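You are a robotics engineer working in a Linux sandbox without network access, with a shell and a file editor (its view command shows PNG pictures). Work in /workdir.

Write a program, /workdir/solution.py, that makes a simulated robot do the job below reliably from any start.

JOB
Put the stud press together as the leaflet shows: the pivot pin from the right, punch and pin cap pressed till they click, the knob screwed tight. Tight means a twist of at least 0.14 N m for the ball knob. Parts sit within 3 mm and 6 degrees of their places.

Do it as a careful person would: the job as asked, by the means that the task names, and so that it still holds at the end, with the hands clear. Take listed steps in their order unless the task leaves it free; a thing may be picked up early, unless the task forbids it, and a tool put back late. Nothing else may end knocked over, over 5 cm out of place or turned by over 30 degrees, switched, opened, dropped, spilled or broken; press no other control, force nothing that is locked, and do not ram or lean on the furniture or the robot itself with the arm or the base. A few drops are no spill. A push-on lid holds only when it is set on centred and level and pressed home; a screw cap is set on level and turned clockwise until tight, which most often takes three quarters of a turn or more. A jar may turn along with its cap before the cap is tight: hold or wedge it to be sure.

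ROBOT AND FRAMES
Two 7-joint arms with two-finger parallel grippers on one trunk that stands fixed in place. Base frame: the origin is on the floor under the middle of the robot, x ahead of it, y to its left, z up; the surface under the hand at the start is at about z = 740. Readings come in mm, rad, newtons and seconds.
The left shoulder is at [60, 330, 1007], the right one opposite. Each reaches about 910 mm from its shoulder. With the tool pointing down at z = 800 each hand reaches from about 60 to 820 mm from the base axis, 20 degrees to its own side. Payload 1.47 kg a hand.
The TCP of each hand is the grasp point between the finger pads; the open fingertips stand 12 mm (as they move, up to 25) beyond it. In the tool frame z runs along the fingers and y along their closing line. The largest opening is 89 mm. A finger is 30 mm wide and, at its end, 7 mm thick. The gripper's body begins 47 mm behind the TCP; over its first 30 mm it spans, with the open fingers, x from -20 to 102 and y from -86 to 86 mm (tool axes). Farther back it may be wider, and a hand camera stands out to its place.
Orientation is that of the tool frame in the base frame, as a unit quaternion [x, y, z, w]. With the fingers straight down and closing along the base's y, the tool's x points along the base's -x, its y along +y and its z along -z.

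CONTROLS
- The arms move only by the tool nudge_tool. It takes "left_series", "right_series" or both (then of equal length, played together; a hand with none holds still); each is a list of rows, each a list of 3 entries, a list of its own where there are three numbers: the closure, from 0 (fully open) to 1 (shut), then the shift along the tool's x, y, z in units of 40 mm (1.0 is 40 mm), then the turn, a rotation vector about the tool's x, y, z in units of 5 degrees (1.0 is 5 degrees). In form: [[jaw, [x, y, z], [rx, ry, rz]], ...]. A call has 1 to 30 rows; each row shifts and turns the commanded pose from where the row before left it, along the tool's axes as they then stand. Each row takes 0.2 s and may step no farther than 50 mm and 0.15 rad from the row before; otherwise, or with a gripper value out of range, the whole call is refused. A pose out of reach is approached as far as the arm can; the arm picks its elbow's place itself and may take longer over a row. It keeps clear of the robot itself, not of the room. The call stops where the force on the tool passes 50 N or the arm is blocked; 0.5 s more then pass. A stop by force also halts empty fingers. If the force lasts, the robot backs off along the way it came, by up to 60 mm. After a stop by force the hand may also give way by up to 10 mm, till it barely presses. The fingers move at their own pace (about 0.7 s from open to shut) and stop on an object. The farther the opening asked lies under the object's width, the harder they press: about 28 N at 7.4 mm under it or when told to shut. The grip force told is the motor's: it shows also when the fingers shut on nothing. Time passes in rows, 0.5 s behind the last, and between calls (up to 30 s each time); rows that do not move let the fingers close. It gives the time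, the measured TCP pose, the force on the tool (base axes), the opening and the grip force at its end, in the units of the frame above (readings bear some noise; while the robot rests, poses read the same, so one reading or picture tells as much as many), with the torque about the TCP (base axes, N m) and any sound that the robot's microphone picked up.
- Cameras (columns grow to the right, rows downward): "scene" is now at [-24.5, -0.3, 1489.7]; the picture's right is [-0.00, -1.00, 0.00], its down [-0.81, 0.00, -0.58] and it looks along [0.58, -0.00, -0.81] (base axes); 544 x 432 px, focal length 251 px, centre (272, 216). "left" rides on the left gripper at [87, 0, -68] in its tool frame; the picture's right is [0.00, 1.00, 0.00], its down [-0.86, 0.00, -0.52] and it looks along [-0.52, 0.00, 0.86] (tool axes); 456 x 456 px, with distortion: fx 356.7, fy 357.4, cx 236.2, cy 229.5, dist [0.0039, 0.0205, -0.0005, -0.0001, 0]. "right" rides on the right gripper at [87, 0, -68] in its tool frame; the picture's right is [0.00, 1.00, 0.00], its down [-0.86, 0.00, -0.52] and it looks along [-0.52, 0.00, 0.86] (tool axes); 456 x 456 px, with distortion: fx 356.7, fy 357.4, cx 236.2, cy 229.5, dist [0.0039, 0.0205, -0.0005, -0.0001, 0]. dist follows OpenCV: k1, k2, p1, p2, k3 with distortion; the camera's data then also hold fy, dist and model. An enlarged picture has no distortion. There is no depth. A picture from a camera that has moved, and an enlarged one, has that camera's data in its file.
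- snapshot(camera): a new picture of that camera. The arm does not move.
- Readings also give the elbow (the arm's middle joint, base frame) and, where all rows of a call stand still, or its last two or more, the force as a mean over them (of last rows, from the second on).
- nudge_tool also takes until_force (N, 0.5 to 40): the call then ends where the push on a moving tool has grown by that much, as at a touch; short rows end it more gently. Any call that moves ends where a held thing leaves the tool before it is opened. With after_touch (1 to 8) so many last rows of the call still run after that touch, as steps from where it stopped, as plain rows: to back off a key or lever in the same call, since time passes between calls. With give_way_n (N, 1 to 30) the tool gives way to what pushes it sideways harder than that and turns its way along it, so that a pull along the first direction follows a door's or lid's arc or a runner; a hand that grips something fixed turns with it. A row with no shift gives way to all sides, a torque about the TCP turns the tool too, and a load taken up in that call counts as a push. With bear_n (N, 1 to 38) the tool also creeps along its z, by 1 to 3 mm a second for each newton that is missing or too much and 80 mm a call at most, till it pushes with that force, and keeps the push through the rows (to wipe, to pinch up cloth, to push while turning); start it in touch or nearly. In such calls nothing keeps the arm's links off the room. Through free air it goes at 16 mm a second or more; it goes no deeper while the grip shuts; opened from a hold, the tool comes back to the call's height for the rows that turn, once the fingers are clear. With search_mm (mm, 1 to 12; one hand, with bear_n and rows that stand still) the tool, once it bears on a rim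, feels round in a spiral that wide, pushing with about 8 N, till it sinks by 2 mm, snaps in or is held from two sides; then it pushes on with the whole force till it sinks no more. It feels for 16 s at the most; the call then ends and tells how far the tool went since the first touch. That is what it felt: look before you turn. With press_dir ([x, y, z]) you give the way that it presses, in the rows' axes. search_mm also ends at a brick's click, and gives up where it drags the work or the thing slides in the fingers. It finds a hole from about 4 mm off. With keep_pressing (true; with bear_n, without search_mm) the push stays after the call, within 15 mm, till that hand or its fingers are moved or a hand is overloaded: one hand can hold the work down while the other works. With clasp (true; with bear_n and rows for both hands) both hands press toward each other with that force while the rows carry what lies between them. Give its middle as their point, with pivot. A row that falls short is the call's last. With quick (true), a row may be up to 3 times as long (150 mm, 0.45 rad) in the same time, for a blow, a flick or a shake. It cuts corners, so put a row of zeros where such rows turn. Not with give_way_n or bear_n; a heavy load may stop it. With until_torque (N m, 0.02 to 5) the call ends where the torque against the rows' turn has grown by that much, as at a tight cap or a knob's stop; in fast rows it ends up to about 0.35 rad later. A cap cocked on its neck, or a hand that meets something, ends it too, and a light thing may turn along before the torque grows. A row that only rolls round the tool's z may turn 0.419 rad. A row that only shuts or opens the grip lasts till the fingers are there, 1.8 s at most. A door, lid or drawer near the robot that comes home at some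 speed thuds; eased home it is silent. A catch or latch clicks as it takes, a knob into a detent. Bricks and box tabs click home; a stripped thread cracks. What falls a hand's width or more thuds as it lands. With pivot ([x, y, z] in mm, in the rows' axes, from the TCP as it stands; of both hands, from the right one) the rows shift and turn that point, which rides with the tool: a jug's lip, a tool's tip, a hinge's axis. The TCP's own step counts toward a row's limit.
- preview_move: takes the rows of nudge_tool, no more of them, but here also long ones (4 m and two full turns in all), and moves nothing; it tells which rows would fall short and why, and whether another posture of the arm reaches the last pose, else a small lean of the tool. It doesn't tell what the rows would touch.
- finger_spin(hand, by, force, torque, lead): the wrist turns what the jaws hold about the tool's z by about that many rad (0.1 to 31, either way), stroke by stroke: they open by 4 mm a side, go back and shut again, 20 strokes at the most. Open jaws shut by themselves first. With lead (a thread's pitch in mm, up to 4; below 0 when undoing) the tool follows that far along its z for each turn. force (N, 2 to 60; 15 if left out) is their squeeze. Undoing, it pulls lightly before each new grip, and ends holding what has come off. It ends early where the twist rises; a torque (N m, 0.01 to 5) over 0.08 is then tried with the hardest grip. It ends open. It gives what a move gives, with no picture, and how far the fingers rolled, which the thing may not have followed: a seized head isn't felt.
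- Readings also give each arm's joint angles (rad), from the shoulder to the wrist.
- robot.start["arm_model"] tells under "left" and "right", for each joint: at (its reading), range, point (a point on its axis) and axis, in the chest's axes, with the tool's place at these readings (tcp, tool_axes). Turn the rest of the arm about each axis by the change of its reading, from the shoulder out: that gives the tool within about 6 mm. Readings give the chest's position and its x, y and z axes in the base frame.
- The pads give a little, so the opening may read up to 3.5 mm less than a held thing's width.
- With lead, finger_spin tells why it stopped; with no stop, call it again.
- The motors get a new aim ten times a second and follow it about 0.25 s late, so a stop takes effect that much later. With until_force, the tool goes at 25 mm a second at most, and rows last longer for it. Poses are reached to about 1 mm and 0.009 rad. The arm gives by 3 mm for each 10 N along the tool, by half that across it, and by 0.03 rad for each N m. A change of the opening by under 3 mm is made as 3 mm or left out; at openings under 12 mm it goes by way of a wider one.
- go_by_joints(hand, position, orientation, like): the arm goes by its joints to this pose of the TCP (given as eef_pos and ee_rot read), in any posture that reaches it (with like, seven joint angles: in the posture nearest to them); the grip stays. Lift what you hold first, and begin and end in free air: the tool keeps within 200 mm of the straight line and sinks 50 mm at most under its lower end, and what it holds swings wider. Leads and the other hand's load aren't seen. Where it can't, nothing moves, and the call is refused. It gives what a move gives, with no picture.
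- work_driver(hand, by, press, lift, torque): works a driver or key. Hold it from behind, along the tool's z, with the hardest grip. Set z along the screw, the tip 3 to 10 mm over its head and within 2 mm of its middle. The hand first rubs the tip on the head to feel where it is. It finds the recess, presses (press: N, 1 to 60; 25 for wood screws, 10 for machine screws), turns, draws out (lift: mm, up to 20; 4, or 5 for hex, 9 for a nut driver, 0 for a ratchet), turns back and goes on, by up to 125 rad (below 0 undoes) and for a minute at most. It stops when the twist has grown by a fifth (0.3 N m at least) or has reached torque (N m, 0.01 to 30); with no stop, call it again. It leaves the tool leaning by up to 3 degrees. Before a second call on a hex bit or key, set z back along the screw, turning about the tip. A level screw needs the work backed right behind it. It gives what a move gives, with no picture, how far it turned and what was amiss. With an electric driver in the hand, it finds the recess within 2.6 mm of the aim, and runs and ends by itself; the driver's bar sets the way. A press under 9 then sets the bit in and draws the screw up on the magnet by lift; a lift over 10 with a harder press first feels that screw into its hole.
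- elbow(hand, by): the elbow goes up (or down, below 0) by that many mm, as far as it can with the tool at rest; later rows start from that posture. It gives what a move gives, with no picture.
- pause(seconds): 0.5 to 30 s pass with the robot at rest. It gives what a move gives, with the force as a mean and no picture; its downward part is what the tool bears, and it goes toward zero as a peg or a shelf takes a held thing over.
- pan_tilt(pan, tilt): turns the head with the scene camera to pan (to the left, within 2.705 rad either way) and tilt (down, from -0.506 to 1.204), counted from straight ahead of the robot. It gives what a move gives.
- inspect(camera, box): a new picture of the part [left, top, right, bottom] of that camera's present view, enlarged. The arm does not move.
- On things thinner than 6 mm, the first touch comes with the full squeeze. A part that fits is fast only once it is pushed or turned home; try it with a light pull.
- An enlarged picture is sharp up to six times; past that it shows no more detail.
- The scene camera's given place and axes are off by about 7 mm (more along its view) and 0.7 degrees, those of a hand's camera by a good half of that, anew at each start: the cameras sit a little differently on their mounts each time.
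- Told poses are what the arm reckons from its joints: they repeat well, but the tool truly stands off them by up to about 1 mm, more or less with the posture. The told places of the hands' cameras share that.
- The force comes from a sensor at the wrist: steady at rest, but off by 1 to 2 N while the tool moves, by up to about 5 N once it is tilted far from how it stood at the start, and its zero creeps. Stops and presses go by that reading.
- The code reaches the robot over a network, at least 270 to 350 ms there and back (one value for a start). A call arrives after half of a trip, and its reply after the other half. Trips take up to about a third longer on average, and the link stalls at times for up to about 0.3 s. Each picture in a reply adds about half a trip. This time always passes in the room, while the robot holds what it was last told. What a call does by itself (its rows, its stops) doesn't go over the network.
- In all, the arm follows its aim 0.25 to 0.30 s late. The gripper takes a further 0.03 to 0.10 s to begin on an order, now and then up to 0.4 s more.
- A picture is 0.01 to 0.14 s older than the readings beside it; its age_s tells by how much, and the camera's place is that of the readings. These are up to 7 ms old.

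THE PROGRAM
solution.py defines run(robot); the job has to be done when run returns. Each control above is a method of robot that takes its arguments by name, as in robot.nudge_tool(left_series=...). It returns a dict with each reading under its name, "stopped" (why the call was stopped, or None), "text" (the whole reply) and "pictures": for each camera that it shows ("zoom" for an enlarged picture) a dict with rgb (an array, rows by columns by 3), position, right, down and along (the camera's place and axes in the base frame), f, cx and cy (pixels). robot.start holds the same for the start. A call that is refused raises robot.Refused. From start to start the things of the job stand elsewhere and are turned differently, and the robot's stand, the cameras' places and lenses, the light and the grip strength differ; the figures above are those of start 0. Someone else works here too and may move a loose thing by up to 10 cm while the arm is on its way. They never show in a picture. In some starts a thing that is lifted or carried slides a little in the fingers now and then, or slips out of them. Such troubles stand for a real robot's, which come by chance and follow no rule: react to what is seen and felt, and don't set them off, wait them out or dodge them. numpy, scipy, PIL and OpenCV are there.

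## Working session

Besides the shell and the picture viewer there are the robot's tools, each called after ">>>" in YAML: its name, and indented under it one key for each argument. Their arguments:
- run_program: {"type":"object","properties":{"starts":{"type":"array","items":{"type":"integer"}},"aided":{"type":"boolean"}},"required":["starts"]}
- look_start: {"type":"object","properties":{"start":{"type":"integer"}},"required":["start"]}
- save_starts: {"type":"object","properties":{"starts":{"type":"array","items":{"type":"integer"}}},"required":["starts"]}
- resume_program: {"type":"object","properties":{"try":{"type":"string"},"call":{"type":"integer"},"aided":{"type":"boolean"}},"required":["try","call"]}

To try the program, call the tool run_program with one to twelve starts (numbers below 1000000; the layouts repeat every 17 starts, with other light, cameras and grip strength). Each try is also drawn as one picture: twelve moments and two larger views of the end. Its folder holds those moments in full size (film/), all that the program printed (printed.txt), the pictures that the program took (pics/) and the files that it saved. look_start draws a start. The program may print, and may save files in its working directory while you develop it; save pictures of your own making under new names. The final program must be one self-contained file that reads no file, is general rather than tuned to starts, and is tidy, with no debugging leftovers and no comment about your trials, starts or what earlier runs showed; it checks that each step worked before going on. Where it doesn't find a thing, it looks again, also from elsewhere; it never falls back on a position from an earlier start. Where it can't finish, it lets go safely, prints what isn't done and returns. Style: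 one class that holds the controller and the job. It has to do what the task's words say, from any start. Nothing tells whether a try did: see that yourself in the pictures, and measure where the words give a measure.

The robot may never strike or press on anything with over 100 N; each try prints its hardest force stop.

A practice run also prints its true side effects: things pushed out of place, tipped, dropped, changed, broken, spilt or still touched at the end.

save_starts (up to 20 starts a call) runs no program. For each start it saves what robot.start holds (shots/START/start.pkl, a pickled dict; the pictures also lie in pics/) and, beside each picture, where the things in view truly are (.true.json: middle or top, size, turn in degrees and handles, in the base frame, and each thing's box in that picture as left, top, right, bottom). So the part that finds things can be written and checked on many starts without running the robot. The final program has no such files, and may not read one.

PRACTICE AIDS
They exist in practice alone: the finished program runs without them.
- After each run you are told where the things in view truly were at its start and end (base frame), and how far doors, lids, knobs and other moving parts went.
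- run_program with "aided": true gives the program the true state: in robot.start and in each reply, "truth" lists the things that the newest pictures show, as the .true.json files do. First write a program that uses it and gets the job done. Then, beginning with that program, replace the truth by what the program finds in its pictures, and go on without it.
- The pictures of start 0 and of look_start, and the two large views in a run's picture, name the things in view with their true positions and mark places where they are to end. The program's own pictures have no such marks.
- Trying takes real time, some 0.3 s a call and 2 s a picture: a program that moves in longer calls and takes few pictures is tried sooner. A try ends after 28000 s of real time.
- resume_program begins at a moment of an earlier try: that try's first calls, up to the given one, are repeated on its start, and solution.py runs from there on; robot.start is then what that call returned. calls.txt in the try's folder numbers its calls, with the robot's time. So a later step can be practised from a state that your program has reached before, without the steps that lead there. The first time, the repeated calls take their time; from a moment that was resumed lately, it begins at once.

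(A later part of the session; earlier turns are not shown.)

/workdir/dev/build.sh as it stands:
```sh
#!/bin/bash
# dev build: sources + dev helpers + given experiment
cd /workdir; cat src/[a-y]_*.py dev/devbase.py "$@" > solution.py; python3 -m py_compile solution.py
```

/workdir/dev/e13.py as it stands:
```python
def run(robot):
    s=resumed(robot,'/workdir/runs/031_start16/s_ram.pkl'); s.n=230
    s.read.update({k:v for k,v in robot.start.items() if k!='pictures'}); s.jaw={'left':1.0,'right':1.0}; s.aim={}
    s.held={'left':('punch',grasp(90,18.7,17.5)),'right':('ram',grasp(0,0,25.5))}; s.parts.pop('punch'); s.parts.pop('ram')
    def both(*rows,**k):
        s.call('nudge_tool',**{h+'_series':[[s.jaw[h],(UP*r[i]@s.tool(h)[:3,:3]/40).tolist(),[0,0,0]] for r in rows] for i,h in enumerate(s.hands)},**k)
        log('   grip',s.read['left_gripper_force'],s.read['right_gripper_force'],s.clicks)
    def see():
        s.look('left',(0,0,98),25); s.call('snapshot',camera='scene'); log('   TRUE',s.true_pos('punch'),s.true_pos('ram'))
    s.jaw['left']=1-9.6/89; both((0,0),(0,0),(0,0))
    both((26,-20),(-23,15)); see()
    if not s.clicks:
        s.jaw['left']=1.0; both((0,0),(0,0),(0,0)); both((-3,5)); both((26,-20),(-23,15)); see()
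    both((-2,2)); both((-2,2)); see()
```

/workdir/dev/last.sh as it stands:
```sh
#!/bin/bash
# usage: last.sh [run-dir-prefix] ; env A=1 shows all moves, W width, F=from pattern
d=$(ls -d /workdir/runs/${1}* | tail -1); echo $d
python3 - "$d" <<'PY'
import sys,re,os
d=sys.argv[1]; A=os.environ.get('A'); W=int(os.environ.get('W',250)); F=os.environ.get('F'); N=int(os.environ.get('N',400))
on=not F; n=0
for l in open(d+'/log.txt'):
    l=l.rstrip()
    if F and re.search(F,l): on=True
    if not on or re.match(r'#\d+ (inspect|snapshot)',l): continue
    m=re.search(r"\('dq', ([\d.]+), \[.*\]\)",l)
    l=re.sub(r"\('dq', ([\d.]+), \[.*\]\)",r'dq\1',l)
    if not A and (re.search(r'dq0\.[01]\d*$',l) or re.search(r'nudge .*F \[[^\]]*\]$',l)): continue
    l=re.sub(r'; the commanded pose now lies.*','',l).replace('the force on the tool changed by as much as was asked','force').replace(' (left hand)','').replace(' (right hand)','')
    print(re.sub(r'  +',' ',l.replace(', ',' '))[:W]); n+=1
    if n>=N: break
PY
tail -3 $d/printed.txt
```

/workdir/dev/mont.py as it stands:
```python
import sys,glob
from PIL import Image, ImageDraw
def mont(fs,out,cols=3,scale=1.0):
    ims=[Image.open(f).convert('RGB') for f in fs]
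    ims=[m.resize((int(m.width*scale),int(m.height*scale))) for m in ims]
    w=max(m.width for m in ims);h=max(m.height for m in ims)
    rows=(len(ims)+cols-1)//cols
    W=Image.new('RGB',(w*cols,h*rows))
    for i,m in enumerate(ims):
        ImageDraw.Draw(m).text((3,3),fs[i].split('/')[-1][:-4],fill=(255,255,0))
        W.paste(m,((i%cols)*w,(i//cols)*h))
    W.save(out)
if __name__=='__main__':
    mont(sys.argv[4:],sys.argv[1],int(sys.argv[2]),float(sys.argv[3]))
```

```bash
cd /workdir; A=1 dev/last.sh; d=$(ls -d runs/* | tail -1); python3 dev/mont.py /tmp/m.png 4 0.6 $d/pics/*zoom.png
```

```text
/workdir/runs/035_start16
#231 t432 nudge l [-14.8 -9.8 82.9] w 17.2 F [1.2 1.0 -2.2]
#231 t432 nudge r [0.2 -0.2 213.4] w 27.6 F [-0.5 0.6 -0.8]
 grip 24.7 24.6 0
#232 t434 nudge l [-14.9 -8.9 87.8] w 17.2 F [-1.9 3.7 -0.5]
#232 t434 nudge r [0.4 1.0 208.9] w 27.2 F [2.0 4.3 -2.5]
 grip 25.5 25.1 0
 TRUE (array([ 0. 2. 99.]) 87.0 179) (array([ -1. 2. 157.]) -56.0 179)
#235 t436 nudge l [-14.9 -9.0 87.0] w 17.2 F [-1.3 3.5 -1.3]
#235 t436 nudge r [0.4 0.7 208.8] w 27.2 F [1.9 4.0 -2.4]
 grip 24.7 25.6 0
#236 t437 nudge l [-14.4 -10.4 83.7] w 17.2 F [0.9 0.8 -1.9]
#236 t437 nudge r [0.7 0.6 212.6] w 27.2 F [0.3 2.4 -3.3]
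 grip 24.4 25.1 0
#237 t439 nudge l [-14.9 -9.0 86.9] w 17.2 F [-0.9 3.6 -1.1]
#237 t439 nudge r [0.5 0.1 206.6] w 27.2 F [2.1 4.4 -4.9]
 grip 24.8 25.0 0
 TRUE (array([ 0. 1. 99.]) 87.0 179) (array([ -1. 1. 157.]) -56.0 179)
#240 t441 nudge l [-14.2 -10.3 84.0] w 17.2 F [1.2 1.1 -2.0]
#240 t441 nudge r [0.4 0.2 210.2] w 27.2 F [-0.1 1.0 -2.0]
 grip 24.9 25.1 0
#241 t442 nudge l [-14.3 -9.9 81.6] w 17.2 F [1.2 0.9 -2.1]
#241 t442 nudge r [0.6 -0.0 212.5] w 27.2 F [-0.9 0.7 -1.5]
 grip 25.1 24.8 0
 TRUE (array([ 1. 0. 94.]) 87.0 180) (array([ -1. 1. 163.]) -56.0 179)
```

```bash
cd /workdir; python3 - <<'PY'
s=open('dev/e13.py').read()
a=s.index("    s.jaw['left']=1-9.6")
s=s[:a]+"""    s.jaw['left']=1-10.6/89; both((0,0),(0,0),(0,0)); both((-2,7))
    both((24,-30),(-22,18)); see()
    if not s.clicks:
        both((0,10)); both((0,0)); see(); s.jaw['right']=1-40/89; both((0,0)); see()
"""
open('dev/e13.py','w').write(s)
PY
dev/build.sh dev/e13.py
```

```text
(no output)
```

>>> resume_program:
  try: "031_start16"
  call: 230
  aided: true

```text
start 16: the program ran to its end; ended at 437 s after 5 calls; force stops 0; side effects: press ram is still touched; press punch is still touched; picture: runs/036_start16/film.png
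truly, at the start (base frame, mm): cup die middle [400.0, -185.0, 791.0], turned -90.0 degrees; return spring middle [333.0, 228.0, 762.0], turned -100.0 degrees; press ram middle [484.0, 196.0, 797.0], turned 158.0 degrees; press lever middle [426.0, -105.0, 765.0], turned -90.0 degrees; pivot pin middle [510.0, -185.0, 777.0], turned 90.0 degrees; stud punch middle [455.0, -185.0, 792.0], turned -90.0 degrees; pin cap middle [396.0, 224.0, 756.0], turned -143.0 degrees; ball knob middle [406.0, 158.0, 768.0], turned -155.0 degrees; press frame middle [430.0, 10.0, 857.0], turned -90.0 degrees; press board middle [425.0, 10.0, 765.0], turned -90.0 degrees; folded teal t-shirt middle [435.0, 386.0, 770.0], turned -89.0 degrees; folded teal t-shirt middle [441.0, 391.0, 750.0], turned -91.0 degrees; yellow t-shirt middle [360.0, -377.0, 766.0], its own corners (two of the hem, then the upper outer ends) [[416.0, -332.0, 760.0], [413.0, -364.0, 745.0], [357.0, -349.0, 745.0], [414.0, -481.0, 745.0]], the middle of its top edge [326.0, -393.0, 748.0], 23% lying open; stud press leaflet middle [697.0, 270.0, 873.0], turned -88.0 degrees
truly, at the end (base frame, mm): cup die middle [420.0, 12.0, 801.0], turned -59.0 degrees; return spring middle [420.0, 13.0, 920.0], turned 154.0 degrees; press ram middle [419.0, 12.0, 898.0], turned -56.0 degrees; press lever middle [427.0, -105.0, 765.0], turned -90.0 degrees; pivot pin middle [510.0, -185.0, 777.0], turned 90.0 degrees; stud punch middle [420.0, 12.0, 849.0], turned 86.0 degrees; ball knob middle [406.0, 158.0, 768.0], turned -155.0 degrees; press frame middle [429.0, 12.0, 857.0], turned -91.0 degrees; press board middle [425.0, 10.0, 765.0], turned -90.0 degrees; yellow t-shirt middle [360.0, -377.0, 766.0], its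 own corners (two of the hem, then the upper outer ends) [[416.0, -332.0, 760.0], [413.0, -364.0, 745.0], [357.0, -349.0, 745.0], [414.0, -481.0, 745.0]], the middle of its top edge [326.0, -393.0, 748.0], 23% lying open; stud press leaflet middle [697.0, 270.0, 873.0], turned -88.0 degrees; folded teal t-shirt middle [435.0, 386.0, 770.0], turned -89.0 degrees; folded teal t-shirt middle [441.0, 391.0, 750.0], turned -91.0 degrees; shirt tray middle [470.0, -385.0, 760.0], turned -90.0 degrees; red t-shirt middle [585.0, -378.0, 767.0], its own corners (two of the hem, then the upper outer ends) [[674.0, -358.0, 746.0], [604.0, -299.0, 759.0], [530.0, -290.0, 755.0], [620.0, -479.0, 745.0]], the middle of its top edge [478.0, -345.0, 758.0], 24% lying open
```

```bash
cd /workdir; A=1 dev/last.sh
```

```text
/workdir/runs/036_start16
#231 t432 nudge l [-14.8 -9.8 82.9] w 17.2 F [1.3 1.0 -2.3]
#231 t432 nudge r [0.2 -0.2 213.4] w 27.6 F [-0.4 0.5 -1.0]
 grip 24.7 24.6 0
#232 t434 nudge l [-14.6 -9.9 80.8] w 17.2 F [1.1 1.1 -2.2]
#232 t434 nudge r [0.0 -0.6 220.0] w 27.6 F [-0.4 0.5 -2.3]
 grip 25.5 25.2 0
#233 t435 nudge l [-15.0 -8.6 86.2] w 17.2 F [-3.0 4.7 1.7] heard: snap
#233 t435 nudge r [0.3 1.2 208.5] w 27.2 F [1.5 3.2 -2.6] heard: snap
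 grip 21.3 24.6 1
 TRUE (array([ 0. 2. 100.]) 86.0 179) (array([ -1. 2. 149.]) -56.0 179)
```

```bash
cd /workdir && wc -l src/* dev/*.py
```

```text
   376 src/a_geom.py
   329 src/b_arm.py
   397 src/c_eye.py
   317 src/d_job.py
    44 dev/ba.py
    79 dev/devbase.py
    32 dev/e1.py
    20 dev/e10.py
    36 dev/e11.py
    12 dev/e12.py
    13 dev/e13.py
    40 dev/e2.py
    17 dev/e3.py
     7 dev/e4.py
     5 dev/e5.py
    15 dev/e6.py
     9 dev/e7.py
     3 dev/e8.py
     2 dev/e9.py
    18 dev/fake.py
    41 dev/fit1.py
    22 dev/fit2.py
    27 dev/fit3.py
    33 dev/kin.py
    58 dev/kinsim.py
    60 dev/lib.py
     7 dev/meas.py
    25 dev/mklay.py
    14 dev/mont.py
    53 dev/offl.py
    10 dev/steps.py
   107 dev/vis0.py
  2228 total
```

```bash
cd /workdir && cat src/a_geom.py
```

```text
"""Assembles the stud press from its leaflet with two arms.

Lengths are in mm.  Everything is planned in the station frame: its origin lies on the board's
top under the ram's axis, x points from the lever's knob to the fork, y to the left, z up.
A part's own z axis is the way in which it is pushed home.
"""
import collections
import itertools
from types import SimpleNamespace

import cv2
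import numpy as np
from numpy.linalg import inv, norm
from scipy.optimize import least_squares
from scipy.spatial.transform import Rotation


# ---------------------------------------------------------------- geometry

def pose(at=(0, 0, 0), turn=(0, 0, 0)):
    """A 4x4 pose from a position and a rotation vector in degrees, or a stack of such poses."""
    out = np.zeros(np.broadcast_shapes(np.shape(at), np.shape(turn))[:-1] + (4, 4))
    out[..., :3, :3] = Rotation.from_rotvec(np.radians(turn)).as_matrix()
    out[..., :3, 3], out[..., 3, 3] = at, 1
    return out


def carry(frame, points):
    """Points moved by one pose, or by each pose of a stack."""
    return points @ np.swapaxes(frame[..., :3, :3], -1, -2) + (
        frame[:3, 3] if frame.ndim == 2 else frame[:, None, :3, 3])


def unit(vector):
    return np.asarray(vector, float) / np.maximum(norm(vector, axis=-1, keepdims=True), 1e-9)


def angle(a, b):
    """The angle between two directions, in degrees."""
    return np.degrees(np.arccos(np.clip(unit(a) @ unit(b), -1, 1)))


def realigned(old, new):
    """A round part's new pose, spun about its axis so that it differs least from the old one."""
    turn = unit(np.cross(old[:3, 2], new[:3, 2])) * angle(old[:3, 2], new[:3, 2])
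    return pose(new[:3, 3], turn) @ pose(-old[:3, 3]) @ old


def box(x, y, z, frame=np.eye(4), fillet=0.0):
    ends = np.array([x, y, z], float)
    return 'box', frame @ pose(ends.mean(1)), np.r_[abs(ends[:, 1] - ends[:, 0]) / 2, fillet]


def lathe(profile, frame=np.eye(4)):
    """A body of revolution about z; its profile lists (z, radius) with z rising on the outside."""
    return 'lathe', frame, np.array(profile, float)


def moved(things, frame):
    return [(kind, frame @ at, data) for kind, at, data in things]


def solids(shapes, frame=np.eye(4)):
    """Shapes as boxes and cylinders: (kind, pose, half sizes)."""
    out = []
    for kind, at, data in shapes:
        if kind == 'box':
            out.append((kind, frame @ at, data[:3]))
            continue
        for (z0, r0), (z1, r1) in zip(data, data[1:]):
            if z1 > z0 and min(r0, r1) > 0:
                middle = frame @ at
                middle[:3, 3] += middle[:3, 2] * (z0 + z1) / 2
                out.append(('cylinder', middle, np.array([min(r0, r1)] * 2 + [(z1 - z0) / 2])))
    return out


def distance(points, things, far=80.0):
    """The signed distance of each point from the nearest solid, up to far."""
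    flat = points.reshape(-1, 3).astype(np.float32)
    out = np.full(len(flat), far, np.float32)
    low, high = flat.min(0) - far, flat.max(0) + far
    for kind, at, half in things:
        reach = abs(at[:3, :3]) @ half
        if (at[:3, 3] + reach < low).any() or (at[:3, 3] - reach > high).any():
            continue
        at = at.astype(np.float32)
        x, y, z = abs(at[:3, :3].T @ flat.T - (at[:3, 3] @ at[:3, :3])[:, None])
        if kind == 'ball':
            np.minimum(out, np.sqrt(x * x + y * y + z * z) - float(half[0]), out=out)
            continue
        if kind == 'cylinder':
            x = np.sqrt(x * x + y * y)
            y = np.full_like(x, -far)
        x, y, z = x - float(half[0]), y - float(half[1]), z - float(half[2])
        outside = np.sqrt(np.maximum(x, 0) ** 2 + np.maximum(y, 0) ** 2 + np.maximum(z, 0) ** 2)
        np.minimum(out, outside + np.minimum(np.maximum(np.maximum(x, y), z), 0), out=out)
    return out.reshape(points.shape[:-1])


def skin(things, step):
    """Points on the surfaces of solids, about step apart."""
    out = []
    for kind, at, half in things:
        axes = [np.linspace(-h, h, int(2 * h / step) + 2) for h in half]
        if kind == 'box':
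            grid = np.stack(np.meshgrid(*axes), -1).reshape(-1, 3)
            grid = grid[np.isclose(abs(grid), half).any(1)]
        else:
            round_ = np.linspace(0, 2 * np.pi, max(8, int(6.3 * half[0] / step)), endpoint=False)
            grid = np.array([[half[0] * np.cos(a), half[0] * np.sin(a), z] for a in round_ for z in axes[2]])
        out.append(carry(at, grid))
    return np.vstack(out)


def cover(points, eye, things, shrink=0.3):
    """The share of the way from each point to the eye at which it leaves the last solid; 0 if it is free."""
    out = np.zeros(len(points))
    for kind, at, half in things:
        start = (points - at[:3, 3]) @ at[:3, :3]
        ray = (eye - at[:3, 3]) @ at[:3, :3] - start + 1e-7
        size = half - np.minimum(shrink, half / 2)
        low, high = (-size - start) / ray, (size - start) / ray
        near, far = np.minimum(low, high), np.maximum(low, high)
        if kind != 'box':
            n = 2 if kind == 'cylinder' else 3
            a, b = (ray[:, :n] ** 2).sum(1), (start[:, :n] * ray[:, :n]).sum(1)
            root = np.sqrt(np.maximum(b * b - a * ((start[:, :n] ** 2).sum(1) - size[0] ** 2), 0))
            near[:, :n], far[:, :n] = ((-b - root) / a)[:, None], ((-b + root) / a)[:, None]
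        far = np.minimum(far.min(1), 1)
        out = np.maximum(out, far * (near.max(1) < far))
    return out


def outline(shapes, eye, step):
    """Points and tangents of the edges and silhouettes that the shapes show to the eye."""
    points, tangents = [np.zeros((0, 3))], [np.zeros((0, 3))]

    def line(at, a, b):
        count = int(norm(b - a) / step + 0.7)
        share = (np.arange(count)[:, None] + 0.5) / max(count, 1)
        points.append(carry(at, a + share * (b - a)))
        tangents.append(np.tile(at[:3, :3] @ unit(b - a), (count, 1)))

    for kind, at, data in shapes:
        local = (eye - at[:3, 3]) @ at[:3, :3]
        if kind == 'box':
            core, fillet = data[:3] - data[3], data[3]
            for axis, one, two in itertools.product(range(3), (-1, 1), (-1, 1)):
                sign, along = np.roll([0, one, two], axis), np.eye(3)[axis]
                facing = (sign * local > data[:3]).sum()
                if facing:
                    out = unit(sign if facing == 2 else np.cross(along, local - sign * core))
                    middle = sign * core + out * np.sign(out @ sign) * fillet
                    line(at, middle - along * core, middle + along * core)
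            continue
        slopes = unit(np.diff(data, axis=0))
        for i, (z, r) in enumerate(data):
            faces = slopes[max(i - 1, 0):i + 1]
            turn = np.linspace(0, 2 * np.pi, int(6.3 * r / step), endpoint=False)
            out = np.c_[np.cos(turn), np.sin(turn), 0 * turn]
            rim = out * r + [0, 0, z]
            front = [((out * dz - [0, 0, dr]) * (local - rim)).sum(1) > 0 for dz, dr in faces]
            smooth = len(faces) == 2 and faces[0] @ faces[1] > 0.9
            seen = front[0] ^ front[-1] if smooth else front[0] | front[-1]
            points.append(carry(at, rim[seen]))
            tangents.append(np.c_[-out[:, 1], out[:, 0], 0 * turn][seen] @ at[:3, :3].T)
        for (z0, r0), (z1, r1) in zip(data, data[1:]):
            if z1 - z0 > 2:
                cosine = (r0 + (r1 - r0) / (z1 - z0) * (local[2] - z0)) / max(norm(local[:2]), 1e-6)
                for side in (-1, 1) if abs(cosine) < 1 else ():
                    turn = np.arctan2(local[1], local[0]) + side * np.arccos(cosine)
                    out = np.array([np.cos(turn), np.sin(turn), 0])
                    line(at, out * r0 + [0, 0, z0], out * r1 + [0, 0, z1])
    points, tangents = np.vstack(points), np.vstack(tangents)
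    seen = cover(points, eye, solids(shapes), 1.2) == 0
    return points[seen], tangents[seen]


def fingertip(width):
    """How far the fingertips stand beyond the TCP at this opening."""
    return np.sqrt(55 ** 2 - (width / 2 - 9) ** 2) - 30.3


def gripper(width):
    """The two pads, and the rest of the hand, in the tool frame."""
    tip, half = fingertip(width), width / 2
    pads, rest = [], [
        box((-21, 25), (-52, 52), (-85, -46)), box((-38, 38), (-52, 52), (-165, -85)),
        box((-54, -28), (-21, 21), (-118, -80)), box((70, 109), (-13, 13), (-100, -60)),
        box((38, 88), (-6, 6), (-128, -85))]
    knuckle = 51 + 0.39 * width
    for s in (-1, 1):
        pads.append(box((-15.5, 15.5), (s * half, s * (half + 6.5)), (tip - 39, tip)))
        rest += [box((-8, 8), (s * (half + 6.5), s * (half + 13)), (tip - 39, tip - 7)),
                 box((-14, 14), (s * half, s * (half + 19)), (-48, tip - 39)),
                 box((-7, 7), (s * (half + 19), s * knuckle), (-50 - 0.35 * width, tip - 54))]
    return pads, rest


def pointing(at, along, camera):
    """A tool pose from the fingers' direction and the side on which the camera is to ride."""
    out, across = pose(at), unit(np.cross(along, camera))
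    out[:3, :3] = np.c_[np.cross(across, unit(along)), across, unit(along)]
    return out


def grasp(tilt, x, z, along=0.0):
    """A part's pose in the tool frame: the point along its axis lies at x, z between the pads."""
    return pose((x, 0, z), (0, tilt, 0)) @ pose((0, 0, -along))


# ---------------------------------------------------------------- pictures

def picture(camera, data, arms=()):
    """A view: one picture with its camera's data, the arms as they stood, and room for derived maps."""
    told = pose(data['position'])
    told[:3, :3] = Rotation.from_matrix(np.c_[data['right'], data['down'], data['along']]).as_matrix()
    rgb = cv2.GaussianBlur(np.array(data['rgb'], np.float32), (0, 0), 0.8) + 2
    return SimpleNamespace(
        camera=camera, arms=arms, told=told, rgb=rgb, image=np.sqrt(rgb * (120 / np.median(rgb))) * 16, maps={},
        f=float(data['f']), centre=np.array([data['cx'], data['cy']], np.float32) - 0.5, size=np.array(rgb.shape[1::-1]))


def project(view, points):
    return points[..., :2] / np.maximum(points[..., 2:], 1) * view.f + view.centre


def inside(view, pixels, margin=0):
    return ((pixels > margin) & (pixels < view.size - 1 - margin)).all(-1)


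def sample(view, values, pixels):
    """A map's values at some pixels; the map's border stands for all that lies outside."""
    x, y = (np.clip(pixels[..., i] + 0.5, 0, view.size[i] - 1).astype(np.int32) for i in (0, 1))
    return values.reshape((-1,) + values.shape[2:]).take(y * view.size[0] + x, axis=0)


def edge_map(view, blur):
    """The edges' directions as doubled angles, spread over about blur pixels."""
    blur = 1.5 ** round(np.log(np.clip(blur, 0.7, 25)) / np.log(1.5))
    if 'edges' not in view.maps:
        x, y = (cv2.Sobel(view.image, -1, i, 1 - i, scale=1 / 8) for i in (1, 0))
        xx, yy, xy = (x * x).sum(2), (y * y).sum(2), (x * y).sum(2)
        view.maps['edges'] = np.dstack([yy - xx, -2 * xy]) / (cv2.dilate(xx + yy, np.ones((3, 3))) + 25)[..., None]
    if blur not in view.maps:
        near, wide = (cv2.GaussianBlur(view.maps['edges'], (0, 0), blur * k) for k in (1, 3))
        spread = (near - 0.6 * wide) * 1.3 * np.hypot(1, blur)
        spread /= np.maximum(norm(spread, axis=2, keepdims=True), 1)
        spread[[0, -1]] = spread[:, [0, -1]] = 0
        view.maps[blur] = spread.astype(np.float32)
    return view.maps[blur]


def tint_map(view, colour, white):
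    """How much each pixel looks like a colour, from 0 to 1."""
    key = colour, *white
    if key not in view.maps:
        r, g, b = np.log(view.rgb / white).transpose(2, 0, 1)
        sign = {'red': r - g - 0.55, 'green': np.minimum(g - r - 0.12, g - b + 0.1),
                'yellow': np.minimum(g - b - 0.68, g - r + 0.6), 'white': np.minimum(b + 0.7, b - r + 0.65),
                'black': np.minimum(-0.45 - g, 0.25 - abs(r - g)),
                'steel': np.minimum(0.27 - abs(r - g - 0.07), g - b + 0.15)}[colour]
        view.maps[key] = cv2.GaussianBlur(np.clip(sign * 5 + 0.5, 0, 1), (0, 0), 1.5)
    return view.maps[key]


def nearest_edges(view, pixels, normals, reach):
    """How far along its normal each pixel lies from an edge, and how clear that edge is."""
    steps = np.arange(-reach - 1, reach + 1.1, 0.5)
    profile = 0
    for aside in (-2, 0, 2):
        at = pixels[:, None] + normals[:, None] * steps[:, None] + normals[:, None, ::-1] * [aside, -aside]
        profile += cv2.remap(view.image, at.astype(np.float32), None, cv2.INTER_CUBIC,
                             borderMode=cv2.BORDER_REPLICATE) / 3
    slope = norm(profile[:, 2:] - profile[:, :-2], axis=2)
    before, here, after, steps = slope[:, :-2], slope[:, 1:-1], slope[:, 2:], steps[2:-2]
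    peaks = (here >= before) * (here > after) * np.minimum(here, 12)
    best = np.arange(len(pixels)), (peaks * np.exp(-1.4 * (steps / reach) ** 2)).argmax(1)
    bend = np.minimum(before - 2 * here + after, -1e-6)
    return steps[best[1]] + np.clip(0.25 * (before - after)[best] / bend[best], -0.5, 0.5), peaks[best] / 12


# ---------------------------------------------------------------- the press and its parts

UP, DOWN = np.array([0.0, 0.0, 1.0]), (180, 0, 0)
SIDE = {'left': 1, 'right': -1}
TABLE, PLINTH, HOLDER = -9.0, 21.0, 41.2
PIVOT, LEVER_ARM, CHEEK = np.array([37.8, 0.0, 204.9]), 165.0, 14.6
WOOD = np.array([1.2, 1.0, 0.62])
CAMERA = pose((87, 0, -68), (0, -31.16, 0)) @ pose(turn=(0, 0, 90))

FRAME = [
    lathe([(36.7, 17.9), (52.1, 17.9), (52.1, 5.8)]),
    lathe([(121.8, 0), (121.8, 17.9), (158.5, 17.9), (158.5, 10.8)]),
    box((21.7, 55.7), (6.1, CHEEK), (157.5, 217.4), fillet=1.2),
    box((21.7, 55.7), (-CHEEK, -6.1), (157.5, 217.4), fillet=1.2),
    lathe([(CHEEK, 4.1), (CHEEK, 0)], pose(PIVOT, (90, 0, 0))),
    lathe([(CHEEK, 4.1), (CHEEK, 0)], pose(PIVOT, (-90, 0, 0)))]
BOARD = [box((-45, 115), (-211, -179), (0, HOLDER), fillet=0.5),
         box((-135, 144.7), (-244.4, 244.4), (TABLE, 0), fillet=1.8)]
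CASTING = [
    box((-105, 125), (-55.2, 55.2), (0, PLINTH), fillet=4.5), box((-28, 110), (-37, 37), (PLINTH, 36.7)),
    box((14, 62), (-14, 14), (123, 157)), box((55, 88), (-14, 14), (100, 146)),
    box((62, 103), (-14, 14), (36, 112)), box((52, 62), (-14, 14), (36, 46)),
    box((29.7, 55.7), (-6.1, 6.1), (157, 194.2)), box((48.7, 55.7), (-6.1, 6.1), (194.2, 210))]
RING = [lathe([(0, 18.5), (4.3, 18.5), (4.3, 13.3)], pose((77.8, 122.6, 0)))]
LEAFLET = [box((0, 1), (-210, 210), (0, 297), pose((-96, 0, 0), (0, 26.8, 0))), box((-50, 97), (-210, 210), (0, 80)),
           box((0, 80), (-210, 210), (80, 180))]
BENCH = [box((-260, 700), (-1500, 1500), (-100, TABLE))]
NEIGHBOURS = [
    box((-185, 285), (-522, -268), (TABLE, 32)), box((-170, 270), (-505, -290), (TABLE, 62)),
    box((-90, 125), (282, 478), (TABLE, 36)), box((20, 200), (-800, -560), (TABLE, 90)),
    box((230, 700), (-1200, -520), (TABLE, 280))]

SHAPES = {
    'die': [lathe([(-12.3, 0), (-12.3, 11), (-11.3, 12), (0, 12), (0, 5), (11, 5), (12, 4), (12, 0)])],
    'spring': [lathe([(-26, 11), (-26, 13), (0, 13), (0, 11)])],
    'ram': [lathe([(-10, 0), (-10, 13), (-9, 14), (0, 14), (0, 9.5), (84.5, 9.5), (86, 8), (86, 4.4)])],
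    'punch': [lathe([(-14, 0), (-10.8, 8.9), (0, 8.9), (0, 4), (10, 4), (11, 3), (11, 0)])],
    'lever': [box((-6, LEVER_ARM - 10), (-6, 6), (-10, 10)), box((-10, -6), (-6, 6), (-4, 4)),
              lathe([(-22, 0), (-22, 3), (-21, 4), (-10, 4), (-10, 11), (-9, 12), (10, 12), (10, 0)],
                    pose((LEVER_ARM, 0, 0))),
              lathe([(6, 4.4), (6, 0)], pose(turn=(90, 0, 0))), lathe([(6, 4.4), (6, 0)], pose(turn=(-90, 0, 0)))],
    'pin': [lathe([(-13.3, 0), (-13.3, 9), (-12.3, 10), (0, 10), (0, 4), (30, 4), (30, 3), (40, 3), (40, 0)])],
    'cap': [lathe([(-15, 0), (-15, 7), (-13, 9), (0, 9), (0, 3.5)])],
    'knob': [lathe([(-22 - 17 * np.cos(a), 17 * np.sin(a)) for a in np.radians(range(0, 141, 20))]
                   + [(0, 11), (0, 4)])]}
COILS = [lathe([(z + dz, r) for z in np.linspace(-25, -1, 6) for dz, r in ((-0.9, 11.5), (0, 13), (0.9, 11.5))])]
SOCKETS = {'die': pose((-20, -195, HOLDER), DOWN), 'punch': pose((35, -195, HOLDER), DOWN),
           'pin': pose((90, -195, HOLDER), DOWN)}
GOALS = {
    'die': pose((0, 0, 52.1), DOWN), 'spring': pose((0, 0, 158.5), DOWN), 'ram': pose((0, 0, 184.5), DOWN),
    'punch': pose((0, 0, 98.5)), 'lever': pose(PIVOT, (0, 180, 0)),
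    'pin': pose(PIVOT - [0, CHEEK, 0], (-90, 0, 0)), 'cap': pose(PIVOT + [0, CHEEK, 0], (90, 0, 0)),
    'knob': pose(PIVOT + [-LEVER_ARM, 0, 10], DOWN)}
HOVER = {'die': 17, 'spring': 10, 'ram': 92, 'punch': -3.5, 'lever': 30, 'pin': 46, 'cap': 16, 'knob': 18}
WATCHED = {'die': [(0, 0, 8), (0, 0, -3)], 'spring': [(0, 0, -2), (0, 0, -13)], 'ram': [(0, 0, 15), (0, 0, 80)],
           'punch': [(0, 0, 6)], 'lever': [(25, 0, -10), (60, 0, 0)], 'pin': [(0, 0, -3)], 'cap': [(0, 0, -3)],
           'knob': [(0, 0, -3), (0, 0, -12)]}
SPARE = 20       # how much wider than a part the fingers open on their way to it
ARM_MARGIN = 30  # the room that the robot demands between its arms
# Grips as (the part's pose in the tool frame, its width there).  A part can be fitted from a grip
# on its head; a grip on its stem serves to pass it to the other hand the right way round.
HEAD_GRIPS = {
    'die': [(grasp(-70, -20.2, 16), 24), (grasp(-80, -18.7, 15), 24), (grasp(-90, -17, 14.5), 24)],
    'spring': [(grasp(0, 0, 32), 26), (grasp(-90, -18, 14), 26), (grasp(90, 18, 14), 26)],
    'ram': [(grasp(0, 0, 25.5), 28)],
    'punch': [(grasp(90, 18, 17.5), 17.6), (grasp(0, 0, 26.5), 17.6)],
    'lever': [(pose((75, 0, 17), (0, 0, 180)), 12), (pose((-75, 0, 17)), 12),
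              (pose((-90, 0, 20), (90, 0, 0)), 20), (pose((-90, 0, 20), (-90, 0, 0)), 20)],
    'pin': [(grasp(0, 0, 26.5), 20), (grasp(-90, -17.5, 16.5), 20), (grasp(90, 17.5, 16.5), 20)],
    'cap': [(grasp(0, 0, 27), 18), (grasp(0, 0, 31.5), 18), (grasp(-90, -17.5, 17.5), 18), (grasp(90, 17.5, 17.5), 18)],
    'knob': [(grasp(0, 0, 15, -22), 34)]}
STEM_GRIPS = {
    'die': [(grasp(180, 0, 26.5), 10)],
    'ram': [(grasp(180, 0, 0, 86), 19), (grasp(-90, 0, 16, 36), 19), (grasp(90, 0, 16, 36), 19)],
    'punch': [(grasp(180, 0, 26.5), 8)],
    'pin': [(grasp(180, 0, 0, 40), 8)],
    'cap': [(grasp(180, 0, 18.5), 18)],
    'knob': [(grasp(tilt, 0, 13, -22), 34) for tilt in (-90, 90)]}

# What the eye goes by: shapes, colour, points that have this colour, and the tilts at which a thing rests.
LOOKS = {
    'press': (FRAME + BOARD + CASTING[:1] + RING, 'green', [(0, 0, 140), (20, 0, 36), (40, 10, 180)], [0]),
    'leaflet': (LEAFLET[:1], 'white', [(-78, y, 10) for y in (-200, -100, 0, 100, 200)], [0]),
    'lever': (SHAPES['lever'], 'red', [(x, 0, 0) for x in (10, 60, 110, 150)], [180, 90, -90]),
    'knob': (SHAPES['knob'], 'black', [(0, 0, -22)], [180, 107]),
    'cap': (SHAPES['cap'], 'yellow', [(5, 0, -8), (0, 5, -8), (0, -5, -8)], [180, 0, 90]),
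    'ram': (SHAPES['ram'], 'steel', [(0, 0, z) for z in (0, 25, 50, 77)], [0, 93, 65, 45, 180]),
    'spring': (COILS, 'steel', [(0, 0, -13)], [180, 90]),
    'die': (SHAPES['die'], 'yellow', [(0, 0, -6), (0, 0, 6)], [0, 90, 120]),
    'punch': (SHAPES['punch'], 'black', [(0, 0, -6), (0, 0, 3)], [90, 115]),
    'pin': (SHAPES['pin'], 'steel', [(0, 0, -6), (0, 0, 20)], [0, 100])}
MIDDLES = {name: np.mean(look[2], 0) for name, look in LOOKS.items()}
ROUND = [name for name in SHAPES if name != 'lever']
```

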